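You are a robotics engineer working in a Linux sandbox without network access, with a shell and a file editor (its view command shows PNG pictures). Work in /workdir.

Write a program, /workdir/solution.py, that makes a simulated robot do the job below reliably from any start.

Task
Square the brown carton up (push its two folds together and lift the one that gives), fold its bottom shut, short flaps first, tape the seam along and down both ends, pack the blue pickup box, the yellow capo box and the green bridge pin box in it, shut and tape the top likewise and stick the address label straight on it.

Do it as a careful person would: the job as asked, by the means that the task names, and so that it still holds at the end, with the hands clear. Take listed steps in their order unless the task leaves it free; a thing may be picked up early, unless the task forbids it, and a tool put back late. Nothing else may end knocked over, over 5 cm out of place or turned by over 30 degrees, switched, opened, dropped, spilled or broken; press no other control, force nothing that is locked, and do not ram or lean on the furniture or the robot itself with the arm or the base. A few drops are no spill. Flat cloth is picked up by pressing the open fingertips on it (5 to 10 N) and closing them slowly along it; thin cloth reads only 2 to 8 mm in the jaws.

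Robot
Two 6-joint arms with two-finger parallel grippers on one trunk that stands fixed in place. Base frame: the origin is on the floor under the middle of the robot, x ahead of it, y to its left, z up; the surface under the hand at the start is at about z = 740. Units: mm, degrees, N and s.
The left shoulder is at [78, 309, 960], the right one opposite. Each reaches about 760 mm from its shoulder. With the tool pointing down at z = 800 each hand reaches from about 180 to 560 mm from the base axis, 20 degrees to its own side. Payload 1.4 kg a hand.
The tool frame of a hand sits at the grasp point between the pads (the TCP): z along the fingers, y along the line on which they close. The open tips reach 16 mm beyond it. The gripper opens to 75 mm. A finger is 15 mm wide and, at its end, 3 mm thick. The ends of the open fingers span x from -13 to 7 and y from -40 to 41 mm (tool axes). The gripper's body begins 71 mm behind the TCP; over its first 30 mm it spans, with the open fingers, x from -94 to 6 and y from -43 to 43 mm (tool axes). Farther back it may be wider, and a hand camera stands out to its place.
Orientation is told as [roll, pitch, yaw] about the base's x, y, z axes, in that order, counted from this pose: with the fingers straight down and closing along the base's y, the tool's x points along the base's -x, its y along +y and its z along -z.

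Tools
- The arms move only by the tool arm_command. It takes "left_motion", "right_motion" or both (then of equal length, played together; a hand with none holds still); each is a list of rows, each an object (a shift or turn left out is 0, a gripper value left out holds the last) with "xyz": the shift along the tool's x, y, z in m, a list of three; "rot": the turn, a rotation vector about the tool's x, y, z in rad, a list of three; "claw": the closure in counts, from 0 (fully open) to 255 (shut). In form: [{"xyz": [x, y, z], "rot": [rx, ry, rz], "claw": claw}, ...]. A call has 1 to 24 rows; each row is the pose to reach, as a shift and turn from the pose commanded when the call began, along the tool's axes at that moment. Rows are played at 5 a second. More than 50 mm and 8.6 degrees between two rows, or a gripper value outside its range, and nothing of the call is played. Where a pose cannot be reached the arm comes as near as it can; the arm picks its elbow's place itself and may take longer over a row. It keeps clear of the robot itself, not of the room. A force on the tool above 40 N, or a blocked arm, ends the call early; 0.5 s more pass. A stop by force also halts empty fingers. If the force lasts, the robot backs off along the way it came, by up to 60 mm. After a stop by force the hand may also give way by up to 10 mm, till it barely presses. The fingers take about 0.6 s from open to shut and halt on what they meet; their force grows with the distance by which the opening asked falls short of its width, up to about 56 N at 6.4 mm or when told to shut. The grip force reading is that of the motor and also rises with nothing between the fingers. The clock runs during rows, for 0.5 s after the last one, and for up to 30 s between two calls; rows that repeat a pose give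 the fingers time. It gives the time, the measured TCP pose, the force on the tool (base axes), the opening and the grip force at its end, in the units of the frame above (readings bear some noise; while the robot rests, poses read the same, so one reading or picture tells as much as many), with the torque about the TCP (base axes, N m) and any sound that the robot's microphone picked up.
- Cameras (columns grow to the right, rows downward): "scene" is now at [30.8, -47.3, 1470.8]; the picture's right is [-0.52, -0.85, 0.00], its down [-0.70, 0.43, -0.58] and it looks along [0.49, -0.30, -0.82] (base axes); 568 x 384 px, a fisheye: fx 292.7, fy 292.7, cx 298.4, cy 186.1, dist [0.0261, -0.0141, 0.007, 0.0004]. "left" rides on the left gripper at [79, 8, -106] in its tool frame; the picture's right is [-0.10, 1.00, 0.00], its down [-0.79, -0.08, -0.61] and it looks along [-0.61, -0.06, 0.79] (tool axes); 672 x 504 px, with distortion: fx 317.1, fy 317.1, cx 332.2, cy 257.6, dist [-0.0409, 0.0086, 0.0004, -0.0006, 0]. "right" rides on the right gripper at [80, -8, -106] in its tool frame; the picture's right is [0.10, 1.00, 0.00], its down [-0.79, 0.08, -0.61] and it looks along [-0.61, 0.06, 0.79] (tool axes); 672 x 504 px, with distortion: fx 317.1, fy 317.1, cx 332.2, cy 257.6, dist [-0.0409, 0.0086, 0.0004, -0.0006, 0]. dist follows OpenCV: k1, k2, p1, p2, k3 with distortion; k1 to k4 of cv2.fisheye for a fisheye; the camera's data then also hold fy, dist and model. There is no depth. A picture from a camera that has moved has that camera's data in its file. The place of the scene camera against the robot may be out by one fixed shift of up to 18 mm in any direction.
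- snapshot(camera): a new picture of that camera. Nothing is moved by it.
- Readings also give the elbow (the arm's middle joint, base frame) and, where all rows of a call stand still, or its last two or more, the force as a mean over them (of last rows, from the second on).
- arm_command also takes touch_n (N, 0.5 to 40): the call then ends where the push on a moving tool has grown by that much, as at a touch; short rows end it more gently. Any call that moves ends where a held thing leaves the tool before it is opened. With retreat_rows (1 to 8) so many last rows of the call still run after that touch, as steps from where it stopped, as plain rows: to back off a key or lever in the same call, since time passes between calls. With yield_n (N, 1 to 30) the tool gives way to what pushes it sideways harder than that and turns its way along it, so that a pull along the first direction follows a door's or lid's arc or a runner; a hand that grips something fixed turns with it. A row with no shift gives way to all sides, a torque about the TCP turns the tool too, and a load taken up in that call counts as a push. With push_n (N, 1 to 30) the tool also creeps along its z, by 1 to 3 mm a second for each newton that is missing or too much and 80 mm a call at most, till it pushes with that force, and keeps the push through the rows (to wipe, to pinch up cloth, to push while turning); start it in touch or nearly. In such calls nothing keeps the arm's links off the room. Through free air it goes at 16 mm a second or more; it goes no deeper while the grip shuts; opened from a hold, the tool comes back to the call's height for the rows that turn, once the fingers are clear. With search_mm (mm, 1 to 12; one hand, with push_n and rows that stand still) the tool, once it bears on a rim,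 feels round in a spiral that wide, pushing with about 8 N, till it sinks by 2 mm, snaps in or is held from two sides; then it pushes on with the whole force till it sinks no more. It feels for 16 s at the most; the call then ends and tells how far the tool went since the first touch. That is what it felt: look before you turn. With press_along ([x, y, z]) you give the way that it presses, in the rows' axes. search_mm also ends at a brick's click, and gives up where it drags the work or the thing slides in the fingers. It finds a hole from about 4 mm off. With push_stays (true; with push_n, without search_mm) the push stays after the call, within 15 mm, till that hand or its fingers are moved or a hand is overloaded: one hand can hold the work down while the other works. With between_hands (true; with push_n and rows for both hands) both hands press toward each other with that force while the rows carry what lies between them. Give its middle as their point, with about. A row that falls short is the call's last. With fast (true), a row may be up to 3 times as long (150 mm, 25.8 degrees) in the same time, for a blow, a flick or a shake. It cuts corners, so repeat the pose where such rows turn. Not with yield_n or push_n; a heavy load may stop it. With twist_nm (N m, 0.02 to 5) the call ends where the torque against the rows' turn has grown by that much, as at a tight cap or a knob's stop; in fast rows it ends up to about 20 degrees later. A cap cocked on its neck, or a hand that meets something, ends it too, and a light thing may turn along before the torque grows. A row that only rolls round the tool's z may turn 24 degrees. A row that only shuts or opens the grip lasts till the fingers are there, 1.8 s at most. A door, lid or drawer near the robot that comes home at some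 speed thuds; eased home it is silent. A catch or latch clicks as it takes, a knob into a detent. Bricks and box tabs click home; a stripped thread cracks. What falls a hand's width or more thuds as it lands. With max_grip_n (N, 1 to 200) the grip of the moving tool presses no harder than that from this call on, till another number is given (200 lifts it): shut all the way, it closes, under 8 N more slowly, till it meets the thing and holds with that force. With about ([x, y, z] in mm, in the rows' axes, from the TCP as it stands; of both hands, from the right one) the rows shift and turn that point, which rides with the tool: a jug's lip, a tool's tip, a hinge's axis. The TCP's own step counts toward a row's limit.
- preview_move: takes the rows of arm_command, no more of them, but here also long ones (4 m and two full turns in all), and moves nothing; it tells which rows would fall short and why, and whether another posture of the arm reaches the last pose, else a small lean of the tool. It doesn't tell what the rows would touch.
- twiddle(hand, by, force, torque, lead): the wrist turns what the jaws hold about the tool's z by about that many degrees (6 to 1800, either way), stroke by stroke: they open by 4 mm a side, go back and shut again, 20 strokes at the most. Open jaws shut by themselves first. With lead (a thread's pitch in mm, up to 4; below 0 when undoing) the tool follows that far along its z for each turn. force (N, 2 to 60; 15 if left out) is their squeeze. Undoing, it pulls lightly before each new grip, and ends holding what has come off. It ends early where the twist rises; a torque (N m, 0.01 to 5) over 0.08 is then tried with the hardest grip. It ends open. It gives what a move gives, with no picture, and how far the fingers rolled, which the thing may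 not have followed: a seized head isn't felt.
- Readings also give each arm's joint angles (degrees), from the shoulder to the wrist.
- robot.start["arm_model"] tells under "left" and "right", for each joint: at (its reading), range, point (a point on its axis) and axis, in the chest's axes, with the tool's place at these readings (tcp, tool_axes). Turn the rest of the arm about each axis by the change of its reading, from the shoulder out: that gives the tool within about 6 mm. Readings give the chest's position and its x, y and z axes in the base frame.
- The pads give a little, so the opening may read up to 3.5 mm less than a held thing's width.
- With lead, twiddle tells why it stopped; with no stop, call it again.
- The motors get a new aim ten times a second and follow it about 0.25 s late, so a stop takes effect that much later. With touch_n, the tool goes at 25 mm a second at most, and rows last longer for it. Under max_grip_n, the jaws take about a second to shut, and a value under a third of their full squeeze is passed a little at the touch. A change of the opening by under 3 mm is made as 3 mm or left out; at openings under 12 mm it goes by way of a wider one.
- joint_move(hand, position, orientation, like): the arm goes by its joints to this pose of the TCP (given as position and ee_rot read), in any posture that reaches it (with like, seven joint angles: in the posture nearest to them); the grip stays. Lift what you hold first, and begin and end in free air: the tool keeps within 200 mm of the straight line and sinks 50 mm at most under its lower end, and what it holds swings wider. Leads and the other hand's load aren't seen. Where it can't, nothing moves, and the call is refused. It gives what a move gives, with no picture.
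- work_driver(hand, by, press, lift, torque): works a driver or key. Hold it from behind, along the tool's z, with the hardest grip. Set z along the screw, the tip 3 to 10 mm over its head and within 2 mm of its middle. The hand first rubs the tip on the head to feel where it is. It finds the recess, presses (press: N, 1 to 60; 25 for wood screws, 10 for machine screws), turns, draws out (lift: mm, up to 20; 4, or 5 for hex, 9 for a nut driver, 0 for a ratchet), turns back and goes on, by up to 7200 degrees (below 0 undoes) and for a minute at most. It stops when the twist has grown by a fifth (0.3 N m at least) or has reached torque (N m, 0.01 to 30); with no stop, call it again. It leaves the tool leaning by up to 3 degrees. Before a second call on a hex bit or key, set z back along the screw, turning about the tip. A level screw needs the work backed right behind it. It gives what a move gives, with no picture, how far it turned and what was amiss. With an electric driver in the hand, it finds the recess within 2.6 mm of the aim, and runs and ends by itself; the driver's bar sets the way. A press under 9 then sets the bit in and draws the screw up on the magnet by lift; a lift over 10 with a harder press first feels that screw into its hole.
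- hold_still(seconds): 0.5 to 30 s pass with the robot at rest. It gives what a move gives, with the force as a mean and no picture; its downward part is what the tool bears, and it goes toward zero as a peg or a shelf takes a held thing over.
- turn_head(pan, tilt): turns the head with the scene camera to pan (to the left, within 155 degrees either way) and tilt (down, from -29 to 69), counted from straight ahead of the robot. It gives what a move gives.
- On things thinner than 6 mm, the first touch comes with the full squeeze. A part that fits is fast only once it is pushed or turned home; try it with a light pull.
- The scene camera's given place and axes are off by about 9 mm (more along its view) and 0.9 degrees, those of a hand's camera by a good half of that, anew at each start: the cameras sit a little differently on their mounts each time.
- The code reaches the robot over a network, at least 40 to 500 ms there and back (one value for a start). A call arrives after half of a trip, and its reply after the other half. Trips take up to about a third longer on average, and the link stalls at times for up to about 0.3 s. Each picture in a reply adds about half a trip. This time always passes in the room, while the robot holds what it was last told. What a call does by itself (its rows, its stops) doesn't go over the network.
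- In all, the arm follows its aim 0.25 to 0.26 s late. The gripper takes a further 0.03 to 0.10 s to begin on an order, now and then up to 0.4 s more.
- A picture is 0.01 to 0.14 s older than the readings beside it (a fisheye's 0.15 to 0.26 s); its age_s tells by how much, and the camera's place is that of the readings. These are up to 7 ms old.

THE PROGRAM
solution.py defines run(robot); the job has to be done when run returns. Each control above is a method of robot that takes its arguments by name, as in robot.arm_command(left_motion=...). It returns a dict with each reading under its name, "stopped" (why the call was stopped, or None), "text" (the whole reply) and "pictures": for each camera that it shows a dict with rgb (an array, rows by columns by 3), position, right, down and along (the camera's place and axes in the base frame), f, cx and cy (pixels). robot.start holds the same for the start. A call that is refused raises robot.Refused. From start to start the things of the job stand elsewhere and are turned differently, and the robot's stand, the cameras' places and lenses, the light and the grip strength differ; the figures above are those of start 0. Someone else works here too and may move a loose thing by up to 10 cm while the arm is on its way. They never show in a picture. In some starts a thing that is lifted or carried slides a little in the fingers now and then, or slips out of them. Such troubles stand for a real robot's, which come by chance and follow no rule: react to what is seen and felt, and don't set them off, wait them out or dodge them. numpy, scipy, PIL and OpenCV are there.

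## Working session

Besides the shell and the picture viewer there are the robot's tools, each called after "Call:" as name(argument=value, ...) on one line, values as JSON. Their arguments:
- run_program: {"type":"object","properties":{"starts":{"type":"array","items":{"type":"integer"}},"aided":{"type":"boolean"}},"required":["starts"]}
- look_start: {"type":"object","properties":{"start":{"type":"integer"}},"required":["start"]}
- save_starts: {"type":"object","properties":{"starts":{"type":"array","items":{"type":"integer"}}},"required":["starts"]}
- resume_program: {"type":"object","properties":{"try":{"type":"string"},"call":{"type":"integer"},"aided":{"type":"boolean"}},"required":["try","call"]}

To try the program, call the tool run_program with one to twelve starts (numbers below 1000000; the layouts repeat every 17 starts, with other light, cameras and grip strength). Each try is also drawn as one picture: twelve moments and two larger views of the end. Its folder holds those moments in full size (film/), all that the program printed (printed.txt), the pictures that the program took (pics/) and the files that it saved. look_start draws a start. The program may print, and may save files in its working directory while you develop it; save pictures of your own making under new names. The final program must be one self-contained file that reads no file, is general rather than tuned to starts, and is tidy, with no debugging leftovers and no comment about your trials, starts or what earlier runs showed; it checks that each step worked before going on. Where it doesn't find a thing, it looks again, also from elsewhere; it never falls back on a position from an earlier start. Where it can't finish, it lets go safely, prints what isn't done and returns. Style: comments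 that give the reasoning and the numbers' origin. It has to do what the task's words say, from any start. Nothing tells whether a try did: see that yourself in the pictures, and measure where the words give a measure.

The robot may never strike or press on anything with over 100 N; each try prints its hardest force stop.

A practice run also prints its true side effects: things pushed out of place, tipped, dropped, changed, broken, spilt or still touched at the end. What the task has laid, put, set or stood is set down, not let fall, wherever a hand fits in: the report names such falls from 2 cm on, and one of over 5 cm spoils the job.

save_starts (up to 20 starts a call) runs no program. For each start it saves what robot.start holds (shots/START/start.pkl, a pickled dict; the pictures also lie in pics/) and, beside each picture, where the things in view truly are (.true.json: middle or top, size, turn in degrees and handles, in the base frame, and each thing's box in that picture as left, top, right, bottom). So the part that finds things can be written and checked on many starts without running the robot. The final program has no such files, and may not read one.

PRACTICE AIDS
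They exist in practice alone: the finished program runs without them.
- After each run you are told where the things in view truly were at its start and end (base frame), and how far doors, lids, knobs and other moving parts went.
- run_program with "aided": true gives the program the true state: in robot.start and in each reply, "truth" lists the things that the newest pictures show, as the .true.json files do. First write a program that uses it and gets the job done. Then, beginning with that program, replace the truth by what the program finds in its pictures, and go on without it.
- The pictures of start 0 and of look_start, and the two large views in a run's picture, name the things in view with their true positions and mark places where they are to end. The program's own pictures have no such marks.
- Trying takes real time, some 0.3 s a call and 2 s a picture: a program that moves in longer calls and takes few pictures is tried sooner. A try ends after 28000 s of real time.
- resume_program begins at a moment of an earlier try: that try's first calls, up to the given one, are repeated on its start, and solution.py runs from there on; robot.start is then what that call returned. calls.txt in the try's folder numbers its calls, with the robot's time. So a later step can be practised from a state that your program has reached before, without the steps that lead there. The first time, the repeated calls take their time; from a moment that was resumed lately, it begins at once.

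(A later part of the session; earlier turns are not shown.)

```bash
cd /workdir; cat src/a_core.py
```

```text
import itertools
import pickle  #dev

import cv2
import numpy as np
from scipy.optimize import least_squares
from scipy.spatial.distance import cdist
from scipy.spatial.transform import Rotation

X, Y, Z = np.eye(3)
NONE = np.zeros(3)
TABLE = 740.0


class Trouble(Exception):
    """A step did not come off, and going on would do harm."""


class Unreachable(Trouble):
    """No posture of the arm can do a step from where the things are."""


# ---------------------------------------------------------------- geometry

def unit(v):
    return np.asarray(v, float) / np.linalg.norm(v)


def cosd(a):
    return np.cos(np.radians(a))


def sind(a):
    return np.sin(np.radians(a))


def atan2d(y, x):
    return np.degrees(np.arctan2(y, x))


def wrap(a, period=360):
    return (a + period / 2) % period - period / 2


def rot_x(a):
    c, s = cosd(a), sind(a)
    return np.array([[1, 0, 0], [0, c, -s], [0, s, c]])


def rot_y(a):
    c, s = cosd(a), sind(a)
    return np.array([[c, 0, s], [0, 1, 0], [-s, 0, c]])


def rot_z(a):
    c, s = cosd(a), sind(a)
    return np.array([[c, -s, 0], [s, c, 0], [0, 0, 1]])


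def turn(vector):
    """The rotation about a vector by its length in degrees."""
    return cv2.Rodrigues(np.radians(np.asarray(vector, float)))[0]


def turn_of(R):
    return np.degrees(Rotation.from_matrix(R).as_rotvec())


def rpy(roll, pitch, yaw):
    """Tool axes for the robot's roll, pitch and yaw (all 0: fingers down)."""
    return rot_z(yaw) @ rot_y(pitch) @ rot_x(roll) @ np.diag([-1.0, 1.0, -1.0])


def axes(z, x):
    """Axes with this z, and with x as near the given one as can be."""
    z = unit(z)
    x = unit(x - z * (z @ x))
    return np.column_stack([x, np.cross(z, x), z])


def cross_matrix(v):
    return np.cross(np.eye(3), v[..., None, :])


# -------------------------------------------------------------------- arms

# Lengths in mm, from robot.start["arm_model"] and matched to the pose readings.
UPPER_ARM, FOREARM, WRIST_LINK = 264.0, np.array([245.0, 0, 60]), 74.0
WRIST_TO_TCP = np.array([44.0, 0, 166.3])           # in tool axes
TOOL_IN_WRIST = np.array([[0, 0, 1.0], [0, 1, 0], [-1, 0, 0]])
JOINT_LOW = np.array([-148, -88, 2, -88, 2, -118.0])
JOINT_HIGH = np.array([173, 118, 175, 88, 178, 118.0])
JOINT_LOW[2] = 20       # the elbow is straight at 14 degrees, and near there the arm is hard to steer
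# The joints are springs (N m/rad: torque read over lag) with dry friction, which leaves
# each of them short of its aim by this many degrees.
JOINT_SPRING = np.array([80, 80, 80, 10, 10, 10.0])
JOINT_STICK = np.array([0.2, 0.62, 0.56, 0.42, 0.48, 0.36])
MOST_LEAD = 110.0   # an arm that stays about 120 mm short of its command counts as blocked
TIP = 16.0          # the fingertips reach so far beyond the TCP
OPEN = 75.0


class Pose:
    """A place of the tool, with what it is to exert there: a force (N) and a moment (N m)."""

    def __init__(self, p, R, force=NONE, moment=NONE):
        self.p, self.R = np.array(p, float), R
        self.force, self.moment = np.array(force, float), np.array(moment, float)

    def shifted(self, by):
        return Pose(self.p + by, self.R, self.force, self.moment)

    def pushing(self, force, at=None):
        """The same place with one more force, which acts at the given point."""
        lever = NONE if at is None else (at - self.p) / 1000
        return Pose(self.p, self.R, self.force + force, self.moment + np.cross(lever, force))

    def toward(self, other, t):
        R = self.R @ turn(t * turn_of(self.R.T @ other.R))
        return Pose(self.p + t * (other.p - self.p), R, self.force + t * (other.force - self.force),
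                    self.moment + t * (other.moment - self.moment))

    def apart(self, other):
        return np.linalg.norm(other.p - self.p), np.linalg.norm(turn_of(self.R.T @ other.R))


def tip_at(point, R):
    return Pose(point - TIP * R[:, 2], R)


class Arm:
    """One arm: its geometry, its errors as calibrated, and what it was last told."""

    def __init__(self, name):
        self.name, self.side = name, 1 if name == "right" else -1
        self.base = np.array([60.0, -300 * self.side, 960])
        self.offset, self.shift = np.zeros(6), np.zeros(3)      # true = read + these
        self.camera = None                  # the hand camera's place and axes in the tool frame
        self.q = self.width = None          # joints and opening as read
        self.told = None                    # the commanded pose, from which the rows count
        self.goal = None                    # where the tool is meant to be, truly
        self.heading, self.trim = np.zeros(6), np.zeros(6)
        self.load = None                    # balls (x, y, z, radius) round what the hand carries
        self.weight, self.weight_at = 0.0, NONE     # its weight (N), and where that acts, in the tool frame

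    def chain(self, q):
        """Points on the six joint axes, the axes, and the tool's pose, for ideal joints."""
        R = rot_z(self.side * q[0])
        points, along = [self.base, self.base + 20 * R[:, 0]], [self.side * Z, R[:, 1]]
        for angle, link in ((q[1], UPPER_ARM * Z), (q[2] - 90, FOREARM), (q[3], WRIST_LINK * X)):
            R = R @ rot_y(angle)
            points.append(points[-1] + R @ link)
            along.append(R[:, 1])
        along[-1] = -self.side * R[:, 2]
        R = R @ rot_z(-self.side * (q[4] - 90))
        points.append(points[-1])
        along.append(self.side * R[:, 0])
        R = R @ rot_x(self.side * q[5]) @ TOOL_IN_WRIST
        return np.array(points), np.array(along), Pose(points[-1] + R @ WRIST_TO_TCP, R)

    def solve(self, p, R):
        """Ideal joints for a pose, elbow up; far outside the limits where it is out of reach."""
        wrist = p - R @ WRIST_TO_TCP - self.base
        yaw = atan2d(wrist[1], wrist[0])
        M = rot_z(-yaw) @ R @ TOOL_IN_WRIST.T
        swing, dip = np.degrees(np.arcsin(np.clip(M[1, 0], -1, 1))), atan2d(-M[2, 0], M[0, 0])
        M = rot_z(-swing) @ rot_y(-dip) @ M
        out = np.hypot(wrist[0], wrist[1]) - 20 - WRIST_LINK * cosd(dip)
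        up = wrist[2] + WRIST_LINK * sind(dip)
        span = np.hypot(out, up)
        cosine = (UPPER_ARM ** 2 + span ** 2 - FOREARM @ FOREARM) / (2 * UPPER_ARM * span)
        if abs(cosine) > 1:
            return JOINT_HIGH + 30 + 100 * (abs(cosine) - 1)
        shoulder = 90 - atan2d(up, out) - np.degrees(np.arccos(cosine))
        forearm = atan2d(FOREARM[2], FOREARM[0]) - atan2d(up - UPPER_ARM * cosd(shoulder),
                                                          out - UPPER_ARM * sind(shoulder))
        return np.array([self.side * yaw, shoulder, forearm - shoulder + 90, dip - forearm,
                         90 - self.side * swing, self.side * atan2d(M[2, 1], M[1, 1])])

    def pose_at(self, q):
        """The tool's true pose where the joints read q."""
        return self.chain(q + self.offset)[2].shifted(self.shift)

    def joints_for(self, pose):
        """What the joints read when the tool is truly at this pose."""
        return self.solve(pose.p - self.shift, pose.R) - self.offset

    @property
    def pose(self):
        return self.pose_at(self.q)

    def jacobian(self, q):
        points, along, tool = self.chain(q)
        return np.hstack([np.cross(along, (tool.p - points) / 1000), along]).T

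    def wind_up(self, pose, q):
        """How far the joints must be told beyond q for their springs to bear the load and exert the pose's push."""
        if self.weight:
            pose = pose.pushing(self.weight * Z, pose.p + pose.R @ self.weight_at)
        if not (pose.force.any() or pose.moment.any()):
            return np.zeros(6)
        jacobian = self.jacobian(q)
        wound = jacobian.T @ np.r_[pose.force, pose.moment] / JOINT_SPRING
        return np.degrees(wound) * min(1, MOST_LEAD / (1e-9 + 1000 * np.linalg.norm(jacobian[:3] @ wound)))

    def force_at(self, point):
        """The force that the tool exerts at a point, from how far the joints lag behind their command."""
        idle = self.wind_up(self.pose, self.q)
        lag = self.solve(self.told.p, self.told.R) - self.q - JOINT_STICK * self.heading - self.trim - idle
        per_newton = np.column_stack([self.wind_up(self.pose.pushing(axis, point), self.q) - idle for axis in np.eye(3)])
        return np.linalg.lstsq(per_newton / JOINT_STICK[:, None], lag / JOINT_STICK, rcond=None)[0]

    def room(self, pose):
        """Degrees left to the nearest joint limit, at the pose and at the command for it."""
        q = self.joints_for(pose)
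        both = np.array([q, q + self.wind_up(pose, q)])
        return min((both - JOINT_LOW).min(), (JOINT_HIGH - both).min())

    def command_for(self, pose):
        """The pose to command so that the tool comes to this one, with its load and friction."""
        q = self.joints_for(pose)
        step = q - self.joints_for(self.goal)
        self.heading = np.clip(self.heading + step / 0.15, -1, 1)
        self.goal = pose
        q = q + self.wind_up(pose, q) + JOINT_STICK * self.heading + self.trim
        return self.chain(np.clip(q, JOINT_LOW + 0.3, JOINT_HIGH - 0.3))[2]

    def line(self, poses, speed, spin=35.0):
        """Rows from the present goal straight through the poses, at so many mm and degrees a second."""
        rows, last = [], self.goal
        for pose in poses:
            mm, degrees = last.apart(pose)
            newtons = np.linalg.norm(pose.force - last.force)
            n = int(np.ceil(max(5 * mm / speed, 5 * degrees / spin, newtons / 2.5, 1e-6)))
            rows += [last.toward(pose, (i + 1) / n) for i in range(n)]
            last = pose
        return rows

    def swing(self, first, last, step=38.0, angle=7.0):
        """Rows from one pose to another with all joints turning evenly."""
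        a, b = self.joints_for(first), self.joints_for(last)
        probe = [self.pose_at(a + (b - a) * t) for t in np.linspace(0, 1, 9)]
        gaps = np.array([p.apart(q) for p, q in zip(probe, probe[1:])]).max(0)
        n = int(np.ceil(8 * max(gaps[0] / step, gaps[1] / angle, 1e-6)))
        rows = []
        for t in np.arange(1, n + 1) / n:
            at, load = self.pose_at(a + (b - a) * t), first.toward(last, t)
            rows.append(Pose(at.p, at.R, load.force, load.moment))
        return rows


def claw(width):
    return int(np.clip(round(255 * (1 - width / OPEN)), 0, 255))


class Body:
    """The robot, moved in true poses."""

    def __init__(self, robot):
        self.robot = robot
        self.left, self.right = self.arms = Arm("left"), Arm("right")
        self.head = (NONE, np.eye(3))       # the scene camera's error, in its own axes
        self.take(robot.start)
        self.start_afresh()

    def take(self, reply):
        self.reply = reply
        for arm in self.arms:
            read = Pose(reply[arm.name + "_position"], rpy(*reply[arm.name + "_ee_rot"]))
            arm.q, arm.width = arm.solve(read.p, read.R), reply[arm.name + "_grip_width"]

    def start_afresh(self):
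        """At the start and after any stop, both arms count their rows from where they are read."""
        for arm in self.arms:
            arm.told, arm.goal = arm.chain(arm.q)[2], arm.pose
            arm.heading = np.zeros(6)

    def play(self, paths, widths=None, **options):
        """Plays a list of poses for each arm, together. Tells whether they ran to their end."""
        count = max(len(path) for path in paths.values())
        for arm, path in paths.items():
            if min(arm.room(pose) for pose in path) < -2:
                DEV.note('dry', 'unreachable', [(i, len(path), p.p, arm.joints_for(p).round()) for i, p in enumerate(path) if arm.room(p) < -2][::3])  #dev
                raise Trouble(f"the {arm.name} arm cannot reach")
        last, rows = {arm: arm.told for arm in paths}, []
        for i in range(count):
            row = {arm: arm.command_for(path[min(i, len(path) - 1)]) for arm, path in paths.items()}
            gaps = np.array([last[arm].apart(row[arm]) for arm in paths]).max(0)
            n = int(max(gaps[0] / 48, gaps[1] / 8.3)) + 1       # a row may be 50 mm and 8.6 degrees
            rows += [{arm: last[arm].toward(row[arm], (k + 1) / n) for arm in paths} for k in range(n)]
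            last = row
        for first in range(0, len(rows), 24):
            motions = {}
            for arm in paths:
                poses, old = [row[arm] for row in rows[first:first + 24]], arm.told
                grip = {"claw": claw(widths[arm])} if widths and arm in widths else {}
                motions[arm.name + "_motion"] = [
                    {"xyz": (old.R.T @ (pose.p - old.p) / 1000).tolist(),
                     "rot": np.radians(turn_of(old.R.T @ pose.R)).tolist(), **grip} for pose in poses]
                arm.told = poses[-1]
            self.take(self.robot.arm_command(**motions, **options))
            DEV.moved(self, paths)  #dev
            if self.reply["stopped"] or "out of reach" in self.reply["text"]:
                self.start_afresh()
                return False
        return True

    def move(self, goals, speed=150.0, spin=35.0, widths=None, **options):
        """Moves arms in straight lines, each to a pose or through a list of them."""
        paths = {arm: arm.line(goal if isinstance(goal, list) else [goal], speed, spin)
                 for arm, goal in goals.items()}
        return self.play(paths, widths, **options)

    def settle(self, *arms, within=1.2):
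        """Takes out what the joints still lack of their goals; for tools that touch nothing."""
        for attempt in range(5):
            off = [arm for arm in arms if max(np.array(arm.pose.apart(arm.goal)) * [1, 2]) > within]
            if not off:
                break
            for arm in off if attempt else ():      # the first time, they may only be late
                error = arm.joints_for(arm.goal) - arm.q
                worth = abs(error) > 0.08
                # A joint that overshot has to cross its whole friction band first.
                arm.trim += worth * error * np.where(error * arm.heading > 0, 1.0, 0.4)
                arm.heading = np.where(worth, np.sign(error), arm.heading)
            self.play({arm: [arm.goal] * 2 for arm in off})

    def grip(self, widths, **options):
        self.play({arm: [arm.goal] * 4 for arm in widths}, widths, **options)

    def look(self, camera):
        picture = self.robot.snapshot(camera=camera)
        DEV.looked(self, camera, picture)  #dev
        return View(picture["pictures"][camera], self, camera)
```

```bash
cd /workdir; cat src/b_view.py src/c_plan.py
```

```text
# ----------------------------------------------------------------- cameras

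def finger_points(width, side):
    """Corners of one finger in the tool frame: a wedge from its thin end to its root."""
    return np.array([[x, side * (width / 2 + y), z]
                     for z, xs, ys in ((TIP, (-8, 7), (0, 3)), (-62, (-80, 7), (0, 33)))
                     for x in xs for y in ys])


PALM = np.array(list(itertools.product((-94, 10), (-48, 48), (-95, -62))), float)


class View:
    """A picture with the true place of its camera."""

    def __init__(self, picture, body, camera):
        self.rgb, self.name, self.body = picture["rgb"], camera, body
        self.K = np.array([[picture["f"], 0, picture["cx"]], [0, picture["fy"], picture["cy"]], [0, 0, 1]])
        self.dist, self.fisheye = np.array(picture["dist"], float), picture["model"] == "fisheye"
        u, _, v = np.linalg.svd(np.column_stack([picture["right"], picture["down"], picture["along"]]))
        self.given = Pose(picture["position"], u @ v)
        self.arm = {"left": body.left, "right": body.right}.get(camera)
        if self.arm:
            self.q, self.width = self.arm.q, self.arm.width
            if self.arm.camera is None:
                tool = self.arm.chain(self.q)[2]
                self.arm.camera = (tool.R.T @ (self.given.p - tool.p), tool.R.T @ self.given.R)
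        self.place()

    def place(self, play=np.zeros(6)):
        """Works out the camera's pose from the calibration; play is this picture's own error."""
        if self.arm:
            carrier, (p, R) = self.arm.pose_at(self.q + play), self.arm.camera
        else:
            carrier, (p, R) = Pose(self.given.p + 3 * play[:3], self.given.R @ turn(play[3:] / 4)), self.body.head
        self.p, self.R = carrier.p + carrier.R @ p, carrier.R @ R

    def rays(self, pixels):
        """Unit directions of pixels, in the camera's axes."""
        undistort = cv2.fisheye.undistortPoints if self.fisheye else cv2.undistortPoints
        flat = undistort(np.array(pixels, float).reshape(-1, 1, 2), self.K, self.dist)[:, 0]
        rays = np.column_stack([flat, np.ones(len(flat))])
        return rays / np.linalg.norm(rays, axis=1, keepdims=True)

    def lens(self, v):
        """Pixels of points given in the camera's axes."""
        k = self.dist
        if self.fisheye:
            r = np.hypot(v[..., 0], v[..., 1]) + 1e-9
            a = np.arctan2(r, v[..., 2])
            s = a * (1 + k[0] * a ** 2 + k[1] * a ** 4 + k[2] * a ** 6 + k[3] * a ** 8) / r
            x, y = v[..., 0] * s, v[..., 1] * s
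        else:
            depth = np.maximum(v[..., 2], 0.3 * np.linalg.norm(v, axis=-1))
            a, b = v[..., 0] / depth, v[..., 1] / depth
            r = a * a + b * b
            s = 1 + k[0] * r + k[1] * r ** 2 + k[4] * r ** 3
            x = a * s + 2 * k[2] * a * b + k[3] * (r + 2 * a * a)
            y = b * s + k[2] * (r + 2 * b * b) + 2 * k[3] * a * b
        return np.stack([self.K[0, 0] * x + self.K[0, 2], self.K[1, 1] * y + self.K[1, 2]], -1)

    def pixels(self, points):
        return self.lens((points - self.p) @ self.R)

    def clear(self):
        """Mask of the pixels that the camera's own hand leaves free."""
        mask = np.full(self.rgb.shape[:2], 255, np.uint8)
        if self.arm:
            p, R = self.arm.camera
            for part in (PALM, finger_points(self.width, 1), finger_points(self.width, -1)):
                hull = cv2.convexHull(self.lens((part - p) @ R).astype(np.int32))
                cv2.fillConvexPoly(mask, hull, 0)
            mask = cv2.erode(mask, np.ones((21, 21), np.uint8))
        return mask


# ------------------------------------------------------------- calibration
# The hands are up to 6 degrees and 2 cm from where they are read. Nearly all of that is fixed for
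# a start: a zero error in each joint, a shift of each arm, and the seats of the cameras. These are
# the values that make the same spots of the room agree in pictures from many postures.

def common_spots(views):
    """Spots seen in three or more pictures: each sighting's picture, spot and ray."""
    sift, found = cv2.SIFT_create(2500, contrastThreshold=0.015, enable_precise_upscale=True), []
    for view in views:
        keys, marks = sift.detectAndCompute(cv2.cvtColor(view.rgb, cv2.COLOR_RGB2GRAY), view.clear())
        pixels = np.round([key.pt for key in keys], 2)
        found.append((pixels, view.rays(pixels), np.sqrt(marks / marks.sum(1, keepdims=True))))
    parent = {}

    def root(a):
        while parent.setdefault(a, a) != a:
            a = parent[a]
        return a

    for i, j in itertools.combinations(range(len(views)), 2):
        (pix_a, ray_a, mark_a), (pix_b, ray_b, mark_b) = found[i], found[j]
        if not (views[i].arm or views[j].arm):
            continue
        alike = mark_a @ mark_b.T
        a, b = np.arange(len(alike)), alike.argmax(1)
        best, mutual = alike[a, b], alike.argmax(0)[b] == a
        alike[a, b] = 0
        normal = np.cross(ray_a @ views[i].R.T, views[j].p - views[i].p)
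        miss = abs((normal * (ray_b[b] @ views[j].R.T)).sum(1)) / np.linalg.norm(normal, axis=1)
        # Lowe's ratio of 0.8, and rays that meet within what the uncalibrated arms allow.
        keep = mutual & (1 - best < 0.64 * (1 - alike.max(1))) & (miss < 0.25)
        a, b = a[keep], b[keep]
        if len(a) < 15:
            continue
        agree = cv2.findEssentialMat(ray_a[a, :2] / ray_a[a, 2:], ray_b[b, :2] / ray_b[b, 2:], np.eye(3),
                                     cv2.RANSAC, 0.995, 1.2 / 317, maxIters=300)[1]
        if agree is not None and agree.sum() >= 15:
            for m, n in zip(a[agree[:, 0] > 0], b[agree[:, 0] > 0]):
                parent[root((i, *pix_a[m]))] = root((j, *pix_b[n]))
    groups = {}
    for sighting in parent:
        groups.setdefault(root(sighting), []).append(sighting)
    groups = [g for g in groups.values() if len({s[0] for s in g}) == len(g) >= 3]
    if len(groups) < 100:
        raise Trouble("the cameras see too little to calibrate the arms")
    picture = np.array([s[0] for g in groups for s in g])
    spot = np.array([k for k, g in enumerate(groups) for _ in g])
    rays = np.array([views[s[0]].rays(s[1:])[0] for g in groups for s in g])
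    return picture, spot, rays


def calibrate(body, views):
    """Bundle adjustment of the arms' and cameras' errors. Returns the spots and their miss in pixels."""
    picture, spot, rays = common_spots(views)
    n, m = len(views), spot.max() + 1
    seats = [arm.camera for arm in body.arms]
    # Expected sizes: joint zeros, arm shift, camera seat (mm, degrees); scene camera; play per picture.
    spread = np.r_[[.4, .4, .4, 3, 3, 3, 10, 10, 10, 3, 3, 3, .35, .35, .35] * 2,
                   [9, 9, 9, .6, .6, .6], [.1, .1, .1, .2, .2, .2] * n]

    def cameras(x):
        for arm, (p, R), e in zip(body.arms, seats, x[:30].reshape(2, 15)):
            arm.offset, arm.shift, arm.camera = e[:6], e[6:9], (p + e[9:12], R @ turn(e[12:]))
        body.head = (x[30:33], turn(x[33:36]))
        for view, play in zip(views, x[36:].reshape(n, 6)):
            view.place(play)
        return np.array([view.p for view in views]), np.array([view.R for view in views])

    def total(index, size, values):
        out = np.zeros((size,) + values.shape[1:])
        np.add.at(out, index, values)
        return out

    x = np.zeros(len(spread))
    P, R = cameras(x)
    across = np.stack([np.cross(rays, Y), np.cross(rays, np.cross(rays, Y))], 1)
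    across *= 317 / np.linalg.norm(across, axis=2, keepdims=True)       # a miss then counts in pixels
    way = np.einsum("nij,nj->ni", R[picture], rays)
    guess = P[picture] + way * np.clip((TABLE + 40 - P[picture, 2]) / np.minimum(way[:, 2], -.1), 100, 900)[:, None]
    off_ray = 1.01 * np.eye(3) - way[:, :, None] * way[:, None]
    spots = np.linalg.solve(total(spot, m, off_ray), total(spot, m, off_ray @ guess[..., None]))[..., 0]
    for scale in (30, 20, 10, 5, 3, 2, 1, 1, .7, .7, .7, .7):           # ever less is forgiven
        chain = np.zeros((n, 6, len(x)))
        for k in range(42):     # the pictures' own errors don't interact, so six trials serve them all
            step = np.zeros(len(x))
            step[k if k < 36 else slice(k, None, 6)] = 1e-2
            P2, R2 = cameras(x + step)
            rate = np.hstack([P2 - P, np.radians(turn_of(R2 @ R.transpose(0, 2, 1)))]) / 1e-2
            chain[np.arange(n), :, k if k < 36 else k + 6 * np.arange(n)] = rate
        chain = chain.reshape(6 * n, -1)
        v = spots[spot] - P[picture]
        far = np.linalg.norm(v, axis=1)[:, None, None]
        world = across @ R[picture].transpose(0, 2, 1)
        miss = world @ v[..., None] / far
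        by_spot = (world - miss * v[:, None] / far) / far
        by_camera = np.concatenate([-by_spot, by_spot @ cross_matrix(v)], 2)
        weight = 2 / (scale ** 2 + (miss ** 2).sum(1, keepdims=True))
        spot_t, camera_t = (weight * by_spot).transpose(0, 2, 1), (weight * by_camera).transpose(0, 2, 1)
        inverse = np.linalg.inv(total(spot, m, spot_t @ by_spot) + 1e-5 * np.eye(3))
        pull = total(spot, m, spot_t @ miss)
        link = np.zeros((n, 6, m, 3))
        link[picture, :, spot] = camera_t @ by_spot
        linked = np.einsum("cpi,pij->cpj", link.reshape(6 * n, m, 3), inverse).reshape(6 * n, -1)
        link = link.reshape(6 * n, -1)
        normal = -linked @ link.T           # the spots are eliminated (Schur complement)
        for i, block in enumerate(total(picture, n, camera_t @ by_camera)):
            normal[6 * i:6 * i + 6, 6 * i:6 * i + 6] += block
        slope = total(picture, n, camera_t @ miss).ravel() - linked @ pull.ravel()
        step = -np.linalg.solve(chain.T @ normal @ chain + np.diag(spread ** -2), chain.T @ slope + x / spread ** 2)
        x = x + step
        spots = spots - (inverse @ (pull + (link.T @ chain @ step).reshape(m, 3, 1)))[..., 0]
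        P, R = cameras(x)
    DEV.note('calib', x[:36].round(2).tolist(), 'play', x[36:].reshape(n, 6).std(0).round(2), m, np.bincount(picture))  #dev
    return spots, np.median(np.linalg.norm(miss, axis=1))


def aimed(eye, target, roll, arm):
    """The pose at which a hand camera at the eye has the target just clear of the fingertips."""
    R = axes(np.subtract(target, eye), -Z) @ rot_z(roll) @ rot_y(20)
    return Pose(eye - R @ [80, -8 * arm.side, -106], R)


# Eye, target and roll of the pictures for the calibration: all at least 20 cm above the table, toward
# the printed things on it, with the wrists turned every way.
SURVEY = {
    "left": [((230, 330, 1090), (560, 200, 740), 45), ((200, 200, 1000), (600, 60, 760), -10),
             ((250, 250, 1130), (560, 0, 760), -60), ((300, 200, 1060), (520, -150, 760), -20),
             ((300, 100, 1080), (440, 100, 740), -35), ((230, 30, 1080), (560, 20, 740), 25),
             ((260, 100, 1110), (540, -120, 760), 40), ((200, 30, 1020), (620, -120, 780), 75),
             ((220, 120, 980), (640, -100, 800), 10)],
    "right": [((230, -480, 1080), (560, -400, 740), -45), ((200, -330, 1000), (600, -220, 780), 10),
              ((240, -380, 1100), (560, -180, 760), 55), ((300, -280, 1060), (520, 60, 760), 20),
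              ((290, -100, 1080), (460, 60, 740), 35), ((220, -80, 1060), (560, -140, 760), -25),
              ((260, -180, 1110), (540, 20, 760), -40), ((200, -100, 1020), (620, -60, 780), -75),
              ((220, -200, 980), (640, -80, 800), -10)]}


# ------------------------------------------------------ keeping clear of things

class Block:
    """A box-shaped piece of the room."""

    def __init__(self, centre, R, size):
        self.p, self.R, self.half = np.array(centre, float), R, np.array(size, float) / 2

    def at(self, x=0.0, y=0.0, z=0.0):
        return self.p + self.R @ [x, y, z]


ROOM = [Block([600, 0, TABLE - 200], np.eye(3), [2000, 3000, 400]),     # the table's plane
        Block([20, 0, 790], np.eye(3), [254, 760, 204]),                # the deck that bears the arms
        Block([0, 0, 1000], np.eye(3), [90, 150, 1000])]                # the head's mast


def hand_shape(width):
    """Balls (x, y, z, radius) in the tool frame that stand for the fingers, palm, motor and camera."""
    balls = []
    for side in (1, -1):
        end, root = finger_points(width, side).reshape(2, 4, 3)
        for t in (0, 0.15, 0.33, 0.55, 0.78, 1):
            corners = end + t * (root - end)
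            balls += [[*p, 0] for p in corners]
            if t > 0.3:
                balls += [[*(corners[0] + corners[2]) / 2, 0], [*(corners[1] + corners[3]) / 2, 0]]
    balls += [[x, y, -82, 14] for x in (-82, -44, -6) for y in (-33, 0, 33)]
    balls += [[-44, 0, z, 34] for z in (-115, -140)] + [[5, 0, -140, 10], [30, 0, -132, 10], [55, 0, -124, 10], [84, 0, -116, 20]]
    return np.array(balls, float)


class Shape:
    """An arm with its hand at one opening and what it carries (balls in the tool frame)."""

    def __init__(self, arm, width, load=None):
        self.arm, self.balls = arm, hand_shape(width)
        # The fingertips may touch; farther back, more room is wanted, up to 12 mm.
        self.want = np.clip(0.2 * (TIP - self.balls[:, 2]) - 3, -3, 12)
        if load is not None:
            self.balls, self.want = np.vstack([self.balls, load]), np.r_[self.want, np.zeros(len(load))]

    def spheres(self, pose, as_told=False):
        """Middles, radii and wanted room of the balls of the hand, its load, the wrist and the forearm."""
        q = self.arm.joints_for(pose)
        if as_told:
            q = q + self.arm.wind_up(pose, q)
            pose = self.arm.pose_at(q)
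        joints, along, _ = self.arm.chain(q + self.arm.offset)
        elbow, wrist, swivel = joints[2:5] + self.arm.shift
        back = -self.arm.side * along[4]        # the side on which the swivel's motor stands out
        reach = unit(wrist - elbow)
        tube = turn(np.degrees(np.arctan2(FOREARM[2], FOREARM[0])) * along[3]) @ reach
        limb = [[*swivel, 36], [*swivel + 45 * back, 36], [*swivel + 72 * back, 38], [*wrist, 40],
                [*(wrist + swivel) / 2 + 25 * back, 36], [*elbow, 44]]
        limb += [[*wrist - mm * tube, 35] for mm in (45, 90, 135, 180, 225)]
        limb = np.array(limb)
        return (np.vstack([pose.p + self.balls[:, :3] @ pose.R.T, limb[:, :3]]), np.r_[self.balls[:, 3], limb[:, 3]],
                np.r_[self.want, [5] * len(limb)])


class Obstacles:
    """Blocks to keep clear of, and the other arm: its shape, followed by one or more poses."""

    def __init__(self, blocks, other=None):
        blocks = ROOM + list(blocks)
        self.p, self.R, self.half = (np.array([getattr(b, k) for b in blocks]) for k in ("p", "R", "half"))
        self.other = other and {told: [np.concatenate(part) for part in zip(*(other[0].spheres(pose, told) for pose in other[1:]))]
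                                for told in (False, True)}

    def gaps(self, points, which=slice(None)):
        """How far each point is from each block (the table comes first); below 0 within."""
        out = abs((points - self.p[which, None]) @ self.R[which]) - self.half[which, None]
        return np.linalg.norm(np.maximum(out, 0), axis=2) + np.minimum(out.max(2), 0)

    def spare(self, shape, pose):
        """Millimetres of room beyond what is wanted, where it is least."""
        points, radii, want = shape.spheres(pose)
        gap = self.gaps(points).min(0)
        # The robot itself keeps its commanded poses off its deck...
        told = shape.spheres(pose, True)[0] if pose.force.any() or shape.arm.weight else points
        gap = np.minimum(gap, self.gaps(told, slice(1, 2))[0] + want - 10)
        if self.other:
            middles, sizes, _ = self.other[False]
            gap = np.minimum(gap, (cdist(points, middles) - sizes).min(1) - 6)
            # ...and the commanded wrists and forearms (the big balls) about 4 cm from the other arm.
            middles, sizes, _ = self.other[True]
            between = cdist(told, middles) - sizes - 40 + want[:, None]
            gap = np.minimum(gap, np.where(np.maximum(radii[:, None], sizes) > 34, between, np.inf).min(1))
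        return (gap - radii - want).min()


def ease(shape, stations, at_least=-np.inf):
    """How well an arm does at (pose, obstacles) stations: below 0 it can't, and 1 is ample."""
    worst = 1.0
    for pose, obstacles in stations:
        worst = min(worst, shape.arm.room(pose) / 12)
        if worst > at_least:
            # Since the fingertips touch, 3 mm to spare is the most that a working pose can have.
            worst = min(worst, obstacles.spare(shape, pose) / 6 + 0.6)
        if worst <= at_least:
            break
    return worst


def best_of(options, what, least=-0.5):
    """Of (cost, shape, stations, answer) options, the answer whose ease less its cost is greatest."""
    score, best, its_ease = -np.inf, None, -np.inf
    for cost, shape, stations, answer in sorted(options, key=lambda option: option[0]):
        if 1 - cost <= score:
            break
        found = ease(shape, stations, score + cost)
        if found - cost > score:
            score, best, its_ease = found - cost, answer, found
            DEV.best = shape, stations, answer  #dev
    DEV.chose(what, its_ease, score)  #dev
    if its_ease < least:
        raise Unreachable(f"no way to {what}")
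    return best


def route(shape, obstacles, first, last):
    """Rows for a free way between two poses: the shortest clear one over up to two stops."""
    arm, chance = shape.arm, np.random.default_rng(0)
    a, b = arm.joints_for(first), arm.joints_for(last)
    ends = [min(obstacles.spare(shape, pose), 14) - 1 for pose in (first, last)]

    def stop(end, t, wide):
        """A posture near one end, or on the way, and higher up."""
        pose = arm.pose_at(a + t * (b - a)) if end is None else end
        lift = chance.uniform(0, 1.5) * Z - chance.uniform(0, 1) * pose.R[:, 2] + chance.normal(0, 0.3, 3)
        q = arm.joints_for(pose.shifted(wide * lift))
        if (q > JOINT_HIGH + 25).all():
            q = arm.joints_for(pose) + chance.normal(0, 12, 6) - [0, 15, 0, 15, 0, 0]
        return np.clip(q + chance.normal(0, wide / 25, 6), JOINT_LOW + 8, JOINT_HIGH - 8)

    ways = [[a, b]]
    for wide in np.repeat([50, 90, 140, 200], 25):
        ways += [[a, stop(None, chance.uniform(0.2, 0.8), wide), b], [a, stop(first, 0, wide), stop(last, 1, wide), b]]
    ways.sort(key=lambda way: np.linalg.norm(np.diff(way, axis=0) * [2, 2, 2, 1, 1, 0.5], axis=1).sum())
    best = (-np.inf, None)
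    for way in ways:
        poses = [first] + [Pose(at.p, at.R, last.force, last.moment) for at in map(arm.pose_at, way[1:-1])] + [last]
        rows, worst = [row for p, q in zip(poses, poses[1:]) for row in arm.swing(p, q)], 0.0
        for row in rows[len(rows) // 2:] + rows[:len(rows) // 2]:
            # Near its ends a way can't have more room than they have.
            want = min(14, *(end + (0.15 - min(end, 0) / 60) * np.linalg.norm(row.p - pose.p)
                             for end, pose in zip(ends, (first, last))))
            worst = min(worst, obstacles.spare(shape, row) - want)
            if worst <= best[0]:
                break
        if worst > best[0]:
            best = (worst, rows)
        if worst == 0:
            break
    DEV.note('route', arm.name, round(best[0], 1), len(best[1]), np.round(ends), [round(obstacles.spare(shape, r)) for r in best[1]] if min(ends) < -6 else '')  #dev
    if best[0] < -22:
        raise Trouble(f"no free way for the {arm.name} arm")
    return best[1]
```

```bash
cd /workdir; cat src/d_carton.py src/d_gun.py; cat dev/devlib.py dev/off.py dev/dry.py dev/b.py dev/l.sh dev/py
```

```text
# ------------------------------------------------------------------ the carton

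CARD = 3.5
LONG, WIDE, TALL = 220.0, 150.0, 101.5      # inside; the folds hinge at the inner faces
FLAP = 74.7
FACE = (TALL + CARD) / 2    # from the middle to a shut end
LEG = 55.0                  # the tape runs so far down the ends; the leaflet shows about 50 mm


class Carton:
    """The carton in its own axes: x along its length to the right, y from its bottom to its top.

    Its origin is the middle of the front wall's inner face, and z points from there into it.
    square is the angle of the folds: 0 when flat, 90 when squared up.
    """
    SIDES = ("front", "right", "back", "left")

    def __init__(self, p, R, square, flaps=None):
        self.p, self.R, self.square = np.array(p, float), R, square
        self.flaps = dict(flaps or {(side, end): 0.0 for side in self.SIDES for end in (-1, 1)})

    def at(self, x=0.0, y=0.0, z=0.0):
        return self.p + self.R @ [x, y, z]

    @property
    def middle(self):
        return self.at(x=WIDE / 2 * cosd(self.square), z=WIDE / 2 * sind(self.square))

    def moved(self, middle, R):
        return Carton(middle - R @ self.R.T @ (self.middle - self.p), R, self.square, self.flaps)

    def folded(self, square, fixed="front"):
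        """The carton with its folds at another angle, and one long wall where it was."""
        shift = self.wall(fixed).p - Carton(self.p, self.R, square).wall(fixed).p
        return Carton(self.p + shift, self.R, square, self.flaps)

    def bent(self, flaps):
        return Carton(self.p, self.R, self.square, {**self.flaps, **flaps})

    @property
    def upper_end(self):
        return 1 if self.R[2, 1] > 0 else -1

    @property
    def way(self):
        """The direction of the seams, to the left."""
        return self.R[:, 0] * np.sign(self.R[1, 0])

    @property
    def near_side(self):
        return "front" if self.R[0, 2] > 0 else "back"

    @property
    def far_side(self):
        return "back" if self.R[0, 2] > 0 else "front"

    def wall(self, side):
        """A wall as a block: x along it, y to the top, z inward."""
        c, s = WIDE * cosd(self.square), WIDE * sind(self.square)
        x, z, angle, length = {"front": (0, 0, 0, LONG), "back": (c, s, 180, LONG),
                               "right": (c / 2 + LONG / 2, s / 2, self.square, WIDE),
                               "left": (c / 2 - LONG / 2, s / 2, self.square + 180, WIDE)}[side]
        R = self.R @ rot_y(-angle)
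        return Block(self.at(x=x, z=z) - CARD / 2 * R[:, 2], R, [length, TALL, CARD])

    def flap(self, side, end, angle=None):
        """A flap (end -1: at the bottom, 1: at the top) as a block in the axes of its wall."""
        wall = self.wall(side)
        R = wall.R @ rot_x(end * (self.flaps[side, end] if angle is None else angle))
        hinge = wall.at(y=end * (TALL / 2 - (0 if side in ("front", "back") else CARD)))    # short ones lie deeper
        return Block(hinge + end * FLAP / 2 * R[:, 1], R, [2 * wall.half[0] - 2 * CARD, FLAP, CARD])

    def blocks(self, without=()):
        return [self.wall(side) for side in self.SIDES] + [self.flap(*key) for key in self.flaps if key not in without]

    @property
    def lowest(self):
        return min(block.p[2] - abs(block.R[2]) @ block.half for block in self.blocks())

    def set_down(self, middle, R):
        """The carton standing on the table with these axes, its middle over the given point."""
        carton = self.moved(middle, R)
        return carton.moved(middle + (TABLE - carton.lowest) * Z, R)

    def way_to(self, goal, steps):
        """The carton as it turns and shifts evenly to the goal, always on the table."""
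        poses = (Pose(self.middle, self.R).toward(Pose(goal.middle, goal.R), t) for t in np.linspace(0, 1, steps + 1))
        return [self.set_down(pose.p, pose.R) for pose in poses]


# ---------------------------------------------------------------- the tape gun
# Its axes: the origin in the middle of the roller, x from the handle toward the head, y toward the
# blade, z along the roller to the open side, which is up where it lies.

ROLLER = 12.0
ROLL, ROLL_RADIUS = np.array([-102.5, 60.3, 0]), 52.5
HANDLE = np.array([-182.0, 32, -5])
SLANT = 10.0
GUN_WEIGHT, GUN_MIDDLE = 4.2, np.array([-120.0, 45, 0])
GUN_BALLS = np.array([[*ROLL[:2] + 28 * np.array([cosd(a), sind(a)]), 0, 28] for a in range(0, 360, 45)] +
                     [[-x, 32, 0, 15] for x in (160, 190, 250, 285)] + [[-45, 22, z, 14] for z in (-16, 14)] +
                     [[0, 0, z, 9] for z in (-18, 16)])


def gun_in_tool(slant):
    """The gun's pose in the frame of the tool that holds it, the camera toward its head."""
    R = (rot_z(180) @ rpy(0, slant, 0)).T
    return Pose(-R @ HANDLE, R)


def wielding(held, roller, R):
    """The tool's pose for a pose of the gun."""
    tool = R @ held.R.T
    return Pose(roller - tool @ held.p, tool)


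def gun_axes(way, lean):
    """The gun upright on its way, the blade behind, the handle leaning ahead."""
    x, y = -sind(lean) * way - cosd(lean) * Z, -cosd(lean) * way + sind(lean) * Z
    return np.column_stack([x, y, np.cross(x, y)])


def on_seam(carton, s):
    """The roller's middle, and the way that it presses, s mm along the tape from the middle of the seam."""
    way = carton.way
    flat, arc = LONG / 2 + CARD, np.pi / 2 * ROLLER
    bend = np.sign(s) * np.clip(90 * (abs(s) - flat) / arc, 0, 90)
    out = cosd(bend) * Z + sind(bend) * way
    return carton.middle + np.clip(s, -flat, flat) * way + (FACE - max(0, abs(s) - flat - arc)) * Z + ROLLER * out, -out


def gun_blocks(gun):
    """Blocks round the handle, the roll and the head of the lying gun."""
    return [Block(gun.p + gun.R @ [x, y, 1], gun.R @ rot_z(angle), size) for x, y, angle, size in (
        (-231, 32, 0, [126, 30, 40]), (-111, 65, 0, [88, 88, 58]), (-41, 15, -25, [115, 40, 58]))]


import os, time, warnings
warnings.simplefilter('ignore')
np.set_printoptions(precision=1, suppress=True, linewidth=200)
class Dev:
    """development hooks: logging, state saving for resume"""
    def __init__(s):
        s.f = open('log.txt', 'w', buffering=1) if os.path.exists('.link') else None
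        s.n = 0; s.truth = {}; s.states = {}; s.pics = []; s.keep = False; s.t0 = time.time(); s.quiet = False
    def note(s, *a): print(*a, file=s.f)
    def hook(s, robot):
        dev = s
        class Proxy:
            start = robot.start; Refused = robot.Refused
            def __getattr__(p, name):
                def g(**kw):
                    dev.n += 1; r = getattr(robot, name)(**kw); dev.eat(r); return r
                return g
        s.eat(robot.start); return Proxy()
    def eat(s, r):
        for t in r.get('truth', []): s.truth[t['name']] = dict(t, n=s.n)
    def moved(s, b, paths):
        r = b.reply
        if r['stopped']: s.note(s.n, 'STOP', r['stopped'], [l for l in r['text'].split('\n') if ':' not in l[:30] or 'short' in l][:3])
        extra = [l for l in r['text'].split('\n') if any(w in l for w in ('sound', 'heard', 'short', 'clear of'))]
        if extra: s.note(s.n, 'TEXT', extra)
        if not s.quiet:
            for a in paths: s.note(s.n, a.name[0], 'goal', a.goal.p, 'err', a.pose.p - a.goal.p, turn_of(a.pose.R @ a.goal.R.T), 'F', a.goal.force, r[a.name + '_contact_force'], 'w', a.width)
        s.save(b)
    def save(s, b):
        s.states[s.n] = pickle.dumps(dict(head=b.head, truth=s.truth, extra=getattr(s, 'extra', None), arms=[{k: (('P', v.__dict__) if isinstance(v, Pose) else v) for k, v in a.__dict__.items()} for a in b.arms]))
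        pickle.dump(s.states, open('states.pkl', 'wb'))
    def restore(s, b):
        if RESUME is None: return False
        import base64
        s.n = RESUME[0]; d = pickle.loads(base64.b64decode(RESUME[1])); b.head = d['head']; s.truth = {**d['truth'], **s.truth}; s.extra = d['extra']
        for a, v in zip(b.arms, d['arms']):
            for k, x in v.items(): setattr(a, k, Pose(**x[1]) if isinstance(x, tuple) and isinstance(x[0], str) else x)
        return True
    def looked(s, b, cam, r):
        c = r['pictures'][cam]; k = 1 if cam == 'scene' else -1
        cv2.imwrite(f'v{s.n:03d}{cam[0]}.jpg', c['rgb'][::k, ::k, ::-1], [1, 93])
        d = dict(c); d['rgb'] = cv2.imencode('.png', c['rgb'])[1]
        pickle.dump(dict(n=s.n, cam=cam, pic=d, reply={k: v for k, v in b.reply.items() if k not in ('pictures', 'truth', 'text')}, truth=r.get('truth'),
                         cal=([(a.offset, a.shift, a.camera) for a in b.arms], b.head)), open(f'p{s.n:03d}.pkl', 'wb'))
    def chose(s, what, e, score):
        if e == -np.inf: return s.note('choose', what, 'NONE')
        shape, st, ans = s.best; txt = ''
        if e < 0.5:
            k = int(np.argmin([ease(shape, [x]) for x in st])); txt = f'station {k}/{len(st)} ' + why(st[k][1], shape, st[k][0])
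        s.note('choose', what, round(e, 2), round(score, 2), [x for x in ans if np.isscalar(x)] if isinstance(ans, tuple) else '', txt)
    def state(s, what=''):
        o = []
        for n, t in s.truth.items():
            if t['n'] < s.n - 2: continue
            if n == 'brown carton': o.insert(0, f"C{t['centre']} y{t['yaw']} t{t['tilt']}")
            elif n.startswith('brown carton') and 'now' in t: o.append(''.join(w[0] for w in n.split()[2:]).upper() + f"={t['now']:.0f}")
        s.note('   ', s.n, what, ' '.join(o[:1] + sorted(o[1:])))
def why(obs,shape,pose):
    points, radii, want = shape.spheres(pose)
    out = abs((points - obs.p[:, None]) @ obs.R) - obs.half[:, None]
    gap = (np.linalg.norm(np.maximum(out, 0), axis=2) + np.minimum(out.max(2), 0))-radii-want
    b,k=np.unravel_index(gap.argmin(),gap.shape)
    o=''
    if obs.other:
        for t in (False,True):
            p=shape.spheres(pose,t)[0]; m,r,_=obs.other[t]; d=cdist(p,m)-r-radii[:,None]
            if t: d=np.where(np.maximum(radii[:,None],r)>34,d,999)
            i,j=np.unravel_index(d.argmin(),d.shape); o+=f' other{int(t)} {d.min():.0f} ({shape.balls[i,:3] if i<len(shape.balls) else i-len(shape.balls)} r{r[j]:.0f} at {m[j].round()})'
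    return o+f" room {shape.arm.room(pose):.0f} q {shape.arm.joints_for(pose).round()} gap {gap.min():.1f} block {b} {obs.p[b]} ball {shape.balls[k] if k<len(shape.balls) else k-len(shape.balls)}"
RESUME = None
DEV = Dev()
CAL11 = dict(left=([-0.15, 0.24, 0.18, 1.57, -0.64, -1.6], [3.6, -3.4, 0]), right=([0.29, -0.44, 0.44, 2.22, 1.09, -1.27], [8.06, -1.5, 0]))
def true_things(job):
    T = DEV.truth
    for n in ('blue pickup box', 'yellow capo box', 'green bridge pin box', 'label feeder', 'red tape gun'):
        if n in T: job.things[n] = [Block(T[n]['centre'], rot_z(T[n]['yaw']), T[n]['size'])]
    if 'red tape gun' in T: true_gun(job); job.things['red tape gun'] = gun_blocks(job.gun)
def dev_job(robot):
    job = Job(DEV.hook(robot)); b = job.body
    if not DEV.restore(b):
        for a in b.arms: a.offset, a.shift = map(np.array, CAL11[a.name])
        b.start_afresh()
        b.take(b.robot.turn_head(pan=-15, tilt=55))
        b.play({a: a.swing(a.goal, stowed(a)) for a in b.arms}); b.look('scene')
        DEV.truth.update({'red tape gun': dict(centre=[420, -524, 769], size=[307, 125, 58], yaw=2, n=0), 'label feeder': dict(centre=[610, 99, 777], size=[120, 118, 75], yaw=-85, n=0)})
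    job.front = 190; true_things(job); job.things['leaflet'] = [leaflet_block([677, -207], -87)]
    return job
def true_carton(job, like):
    """the carton as the truth has it (hinge pivots give the axes)"""
    job.body.look('scene'); T = DEV.truth; c = T['brown carton']
    fresh = {k[13:]: t for k, t in T.items() if k.startswith('brown carton ') and t['n'] >= DEV.n - 1}
    a = next((t['now'] if k != 'back wall' else 180 - t['now'] for k, t in fresh.items() if k.endswith('wall')), like.square)
    flaps = {**like.flaps, **{(k.split()[0], 1 if 'top' in k else -1): t['now'] for k, t in fresh.items() if k.endswith('flap')}}
    def model(x): return Carton(x[:3], turn(x[3:]) @ like.R, a, flaps)
    def res(x):
        m = model(x); r = [m.wall('front').p - c['centre']] if c['n'] >= DEV.n - 1 else []
        for k, t in fresh.items():
            if k.endswith('wall'): r.append(m.wall(k.split()[0]).p - t['centre'])
            elif k.endswith('flap'): r.append(m.flap(k.split()[0], 1 if 'top' in k else -1).p - t['centre'])
        return np.r_[np.ravel(r), x[3:] * 1e-3]
    s = least_squares(res, np.r_[like.p, 0, 0, 0]); m = model(s.x); m.miss = abs(s.fun).max(); return m
def say(what, m):
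    m.miss = getattr(m, "miss", 0)
    DEV.note('   ', DEV.n, what, 'mid', m.middle, 'u', (m.R[:, 0] * 100).round(), 'v', (m.R[:, 1] * 100).round(), 'sq', round(m.square), 'low', round(m.lowest - TABLE, 1),
             ' '.join(f"{k[0][0].upper()}{'BT'[k[1] > 0]}{v:.0f}" for k, v in m.flaps.items() if abs(v) > 1.5), '' if m.miss < 3 else f'miss {m.miss:.0f}')
def true_gun(job):
    t = DEV.truth['red tape gun']; R = rot_z(t['yaw']); job.gun = Pose(np.array(t['centre']) + R @ [141.5, -50.3, -1], R)
def gun_note(job, what=''):
    job.body.look('scene'); t = DEV.truth.get('red tape gun'); R = job.right.pose
    if not t or t['n'] < DEV.n: return DEV.note('   ', DEV.n, what, 'gun unseen')
    G = Pose(R.p + R.R @ job.held.p, R.R @ job.held.R)
    c = G.p + G.R @ [-141.5, 50.3, 1]; h = G.p + G.R @ [-235, 32, 1]
    DEV.note('   ', DEV.n, what, 'gun true-model (gun axes): centre', (t['centre'] - c) @ G.R, 'handle', (t['handles'][0] - h) @ G.R, 'tilt', t['tilt'], round(np.degrees(np.arccos(G.R[2, 2]))), 'w', job.right.width, job.body.reply['right_grip_force'])
def leaflet_block(c, yaw):
    R = rot_z(yaw); return Block(np.r_[c[:2], 873] + R @ [0, -29, 0], R @ rot_x(-27), [420, 4, 297])
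# offline helper: from off import *  (library + loaders of saved pictures)
import glob,sys
exec(''.join(open(f).read() for f in sorted(glob.glob('/workdir/src/*.py')))+open('/workdir/dev/devlib.py').read())
class Fake:
    def __init__(s,reply): s.start=reply
def recs(run): return [pickle.load(open(f,'rb')) for f in sorted(glob.glob(f'/workdir/runs/{run}/p[0-9]*.pkl'))]
def view_of(d,b=None,cal=False):
    b=b or Body(Fake(d['reply'])); b.take(d['reply'])
    if cal:
        for a,c in zip(b.arms,d['cal'][0]): a.offset,a.shift,a.camera=c
        b.head=d['cal'][1]
    p=dict(d['pic']); p['rgb']=cv2.imdecode(p['rgb'],1); return View(p,b,d['cam'])
class Dry:
    """a robot that goes exactly where it is told"""
    class Refused(Exception): pass
    def __init__(s,reply):
        s.start=s.r=dict(reply,stopped=None,text='',pictures={}); s.rows=0
        s.pose={h:Pose(reply[h+'_position'],rpy(*reply[h+'_ee_rot'])) for h in('left','right')}
    def arm_command(s,**k):
        s.r=dict(s.r)
        for h in s.pose:
            if h+'_motion' in k:
                m=k[h+'_motion'][-1]; P=s.pose[h]; P=s.pose[h]=Pose(P.p+P.R@m['xyz']*1000,P.R@turn(np.degrees(m['rot']))); n=len(k[h+'_motion'])
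                s.r[h+'_position']=P.p; s.r[h+'_ee_rot']=Rotation.from_matrix(P.R@np.diag([-1.,1,-1])).as_euler('xyz',degrees=True)
                if 'claw' in m: s.r[h+'_grip_width']=75*(1-m['claw']/255)
        s.rows+=n; return s.r
def dry_job(run='030_start11'):
    DEV.truth=pickle.load(open(f'/workdir/runs/{run}/truth.pkl','rb')); DEV.quiet=True; DEV.save=lambda b:None
    job=Job(Dry(recs(run)[0]['reply'])); true_things(job); c=DEV.truth['brown carton']
    job.carton=Carton([*c['centre'][:2],743.5],rot_z(c['yaw']),2); job.check=lambda w:None; job.body.settle=lambda *a,**k:None
    job.things['leaflet']=[Block(job.carton.at(0,290,130),job.carton.R@rot_x(-20),[380,10,280])]
    return job
def survey(n): return f'030_start{n}' if n in (0,1,2,3,4,5,10,11) else f'064_start{n}'
def layout(n): return pickle.load(open(f'/workdir/runs/{survey(n)}/truth.pkl','rb'))
#!/usr/bin/env python3
# dry.py run call < experiment : builds solution.py (as b.py) and runs it on an ideal robot; planned carton stands in for the truth
import sys,subprocess,os,glob
exp=sys.stdin.read(); open("/workdir/tmp/last_exp.py","w").write(exp); subprocess.run([sys.executable,'/workdir/dev/b.py']+sys.argv[1:],input=exp,text=True)
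os.chdir('/workdir/tmp'); exec(open('/workdir/solution.py').read()); src=open('/workdir/dev/off.py').read(); exec(src[src.index('class Fake'):])
rs=[d for d in recs(sys.argv[1]) if d['truth']]; d=min(rs,key=lambda d:abs(d['n']-int(sys.argv[2])-.6))
robot=Dry(d['reply']); first=[True]; real=true_carton
robot.snapshot=lambda camera:None; robot.hold_still=lambda seconds:robot.r
def true_carton(job,like):
    if not first: job.carton.miss=0; return job.carton
    first.clear(); DEV.truth.update({t['name']:dict(t,n=DEV.n) for t in d['truth']}); return real(job,like)
Body.look=lambda *a:None; DEV.save=lambda b:None; Body.settle=lambda *a,**k:None
def note(*a):
    if a[0] in('choose','route','dry'): print(*a,flush=True)
def moved(s,b,paths):
    for a in b.arms: a.q=a.joints_for(a.goal)
    if min(a.room(p) for a,ps in paths.items() for p in ps)<5: print('  room',[(a.name,round(min(a.room(p) for p in ps))) for a,ps in paths.items()])
DEV.note=note; Dev.moved=moved
try: run(robot); print('dry ok', robot.rows/5,'s')
except Trouble as e: print('TROUBLE',e)
# b.py [run call] < experiment : build solution.py from src/*.py + dev hooks + the experiment on stdin
import sys,pickle,glob,base64
lib=''.join(open(f).read() for f in sorted(glob.glob('/workdir/src/*.py')))+open('/workdir/dev/devlib.py').read()
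if len(sys.argv)>2:
    h=pickle.load(open(f'/workdir/runs/{sys.argv[1]}/states.pkl','rb')); n=int(sys.argv[2])
    lib=lib.replace('RESUME = None',f'RESUME = ({n}, {base64.b64encode(h[n])!r})')
open('/workdir/solution.py','w').write(lib+sys.stdin.read())
#!/bin/bash
# l.sh run : compact log
cut -c1-${2:-190} /workdir/runs/$1*/log.txt | sed 's/ u \[/ u[/; s/v \[ *-\?0\. *-\?0\. -100.\] //; s/low 0\.[0-9] //; s/RB9. //; s/LB9. //; s/; the commanded pose.*//; s/\[ */[/g; s/  */ /g' | grep -v '^route [a-z]* 0.0'
#!/bin/bash
PYTHONPATH=$PYTHONPATH:/workdir/dev exec python "$@"
```

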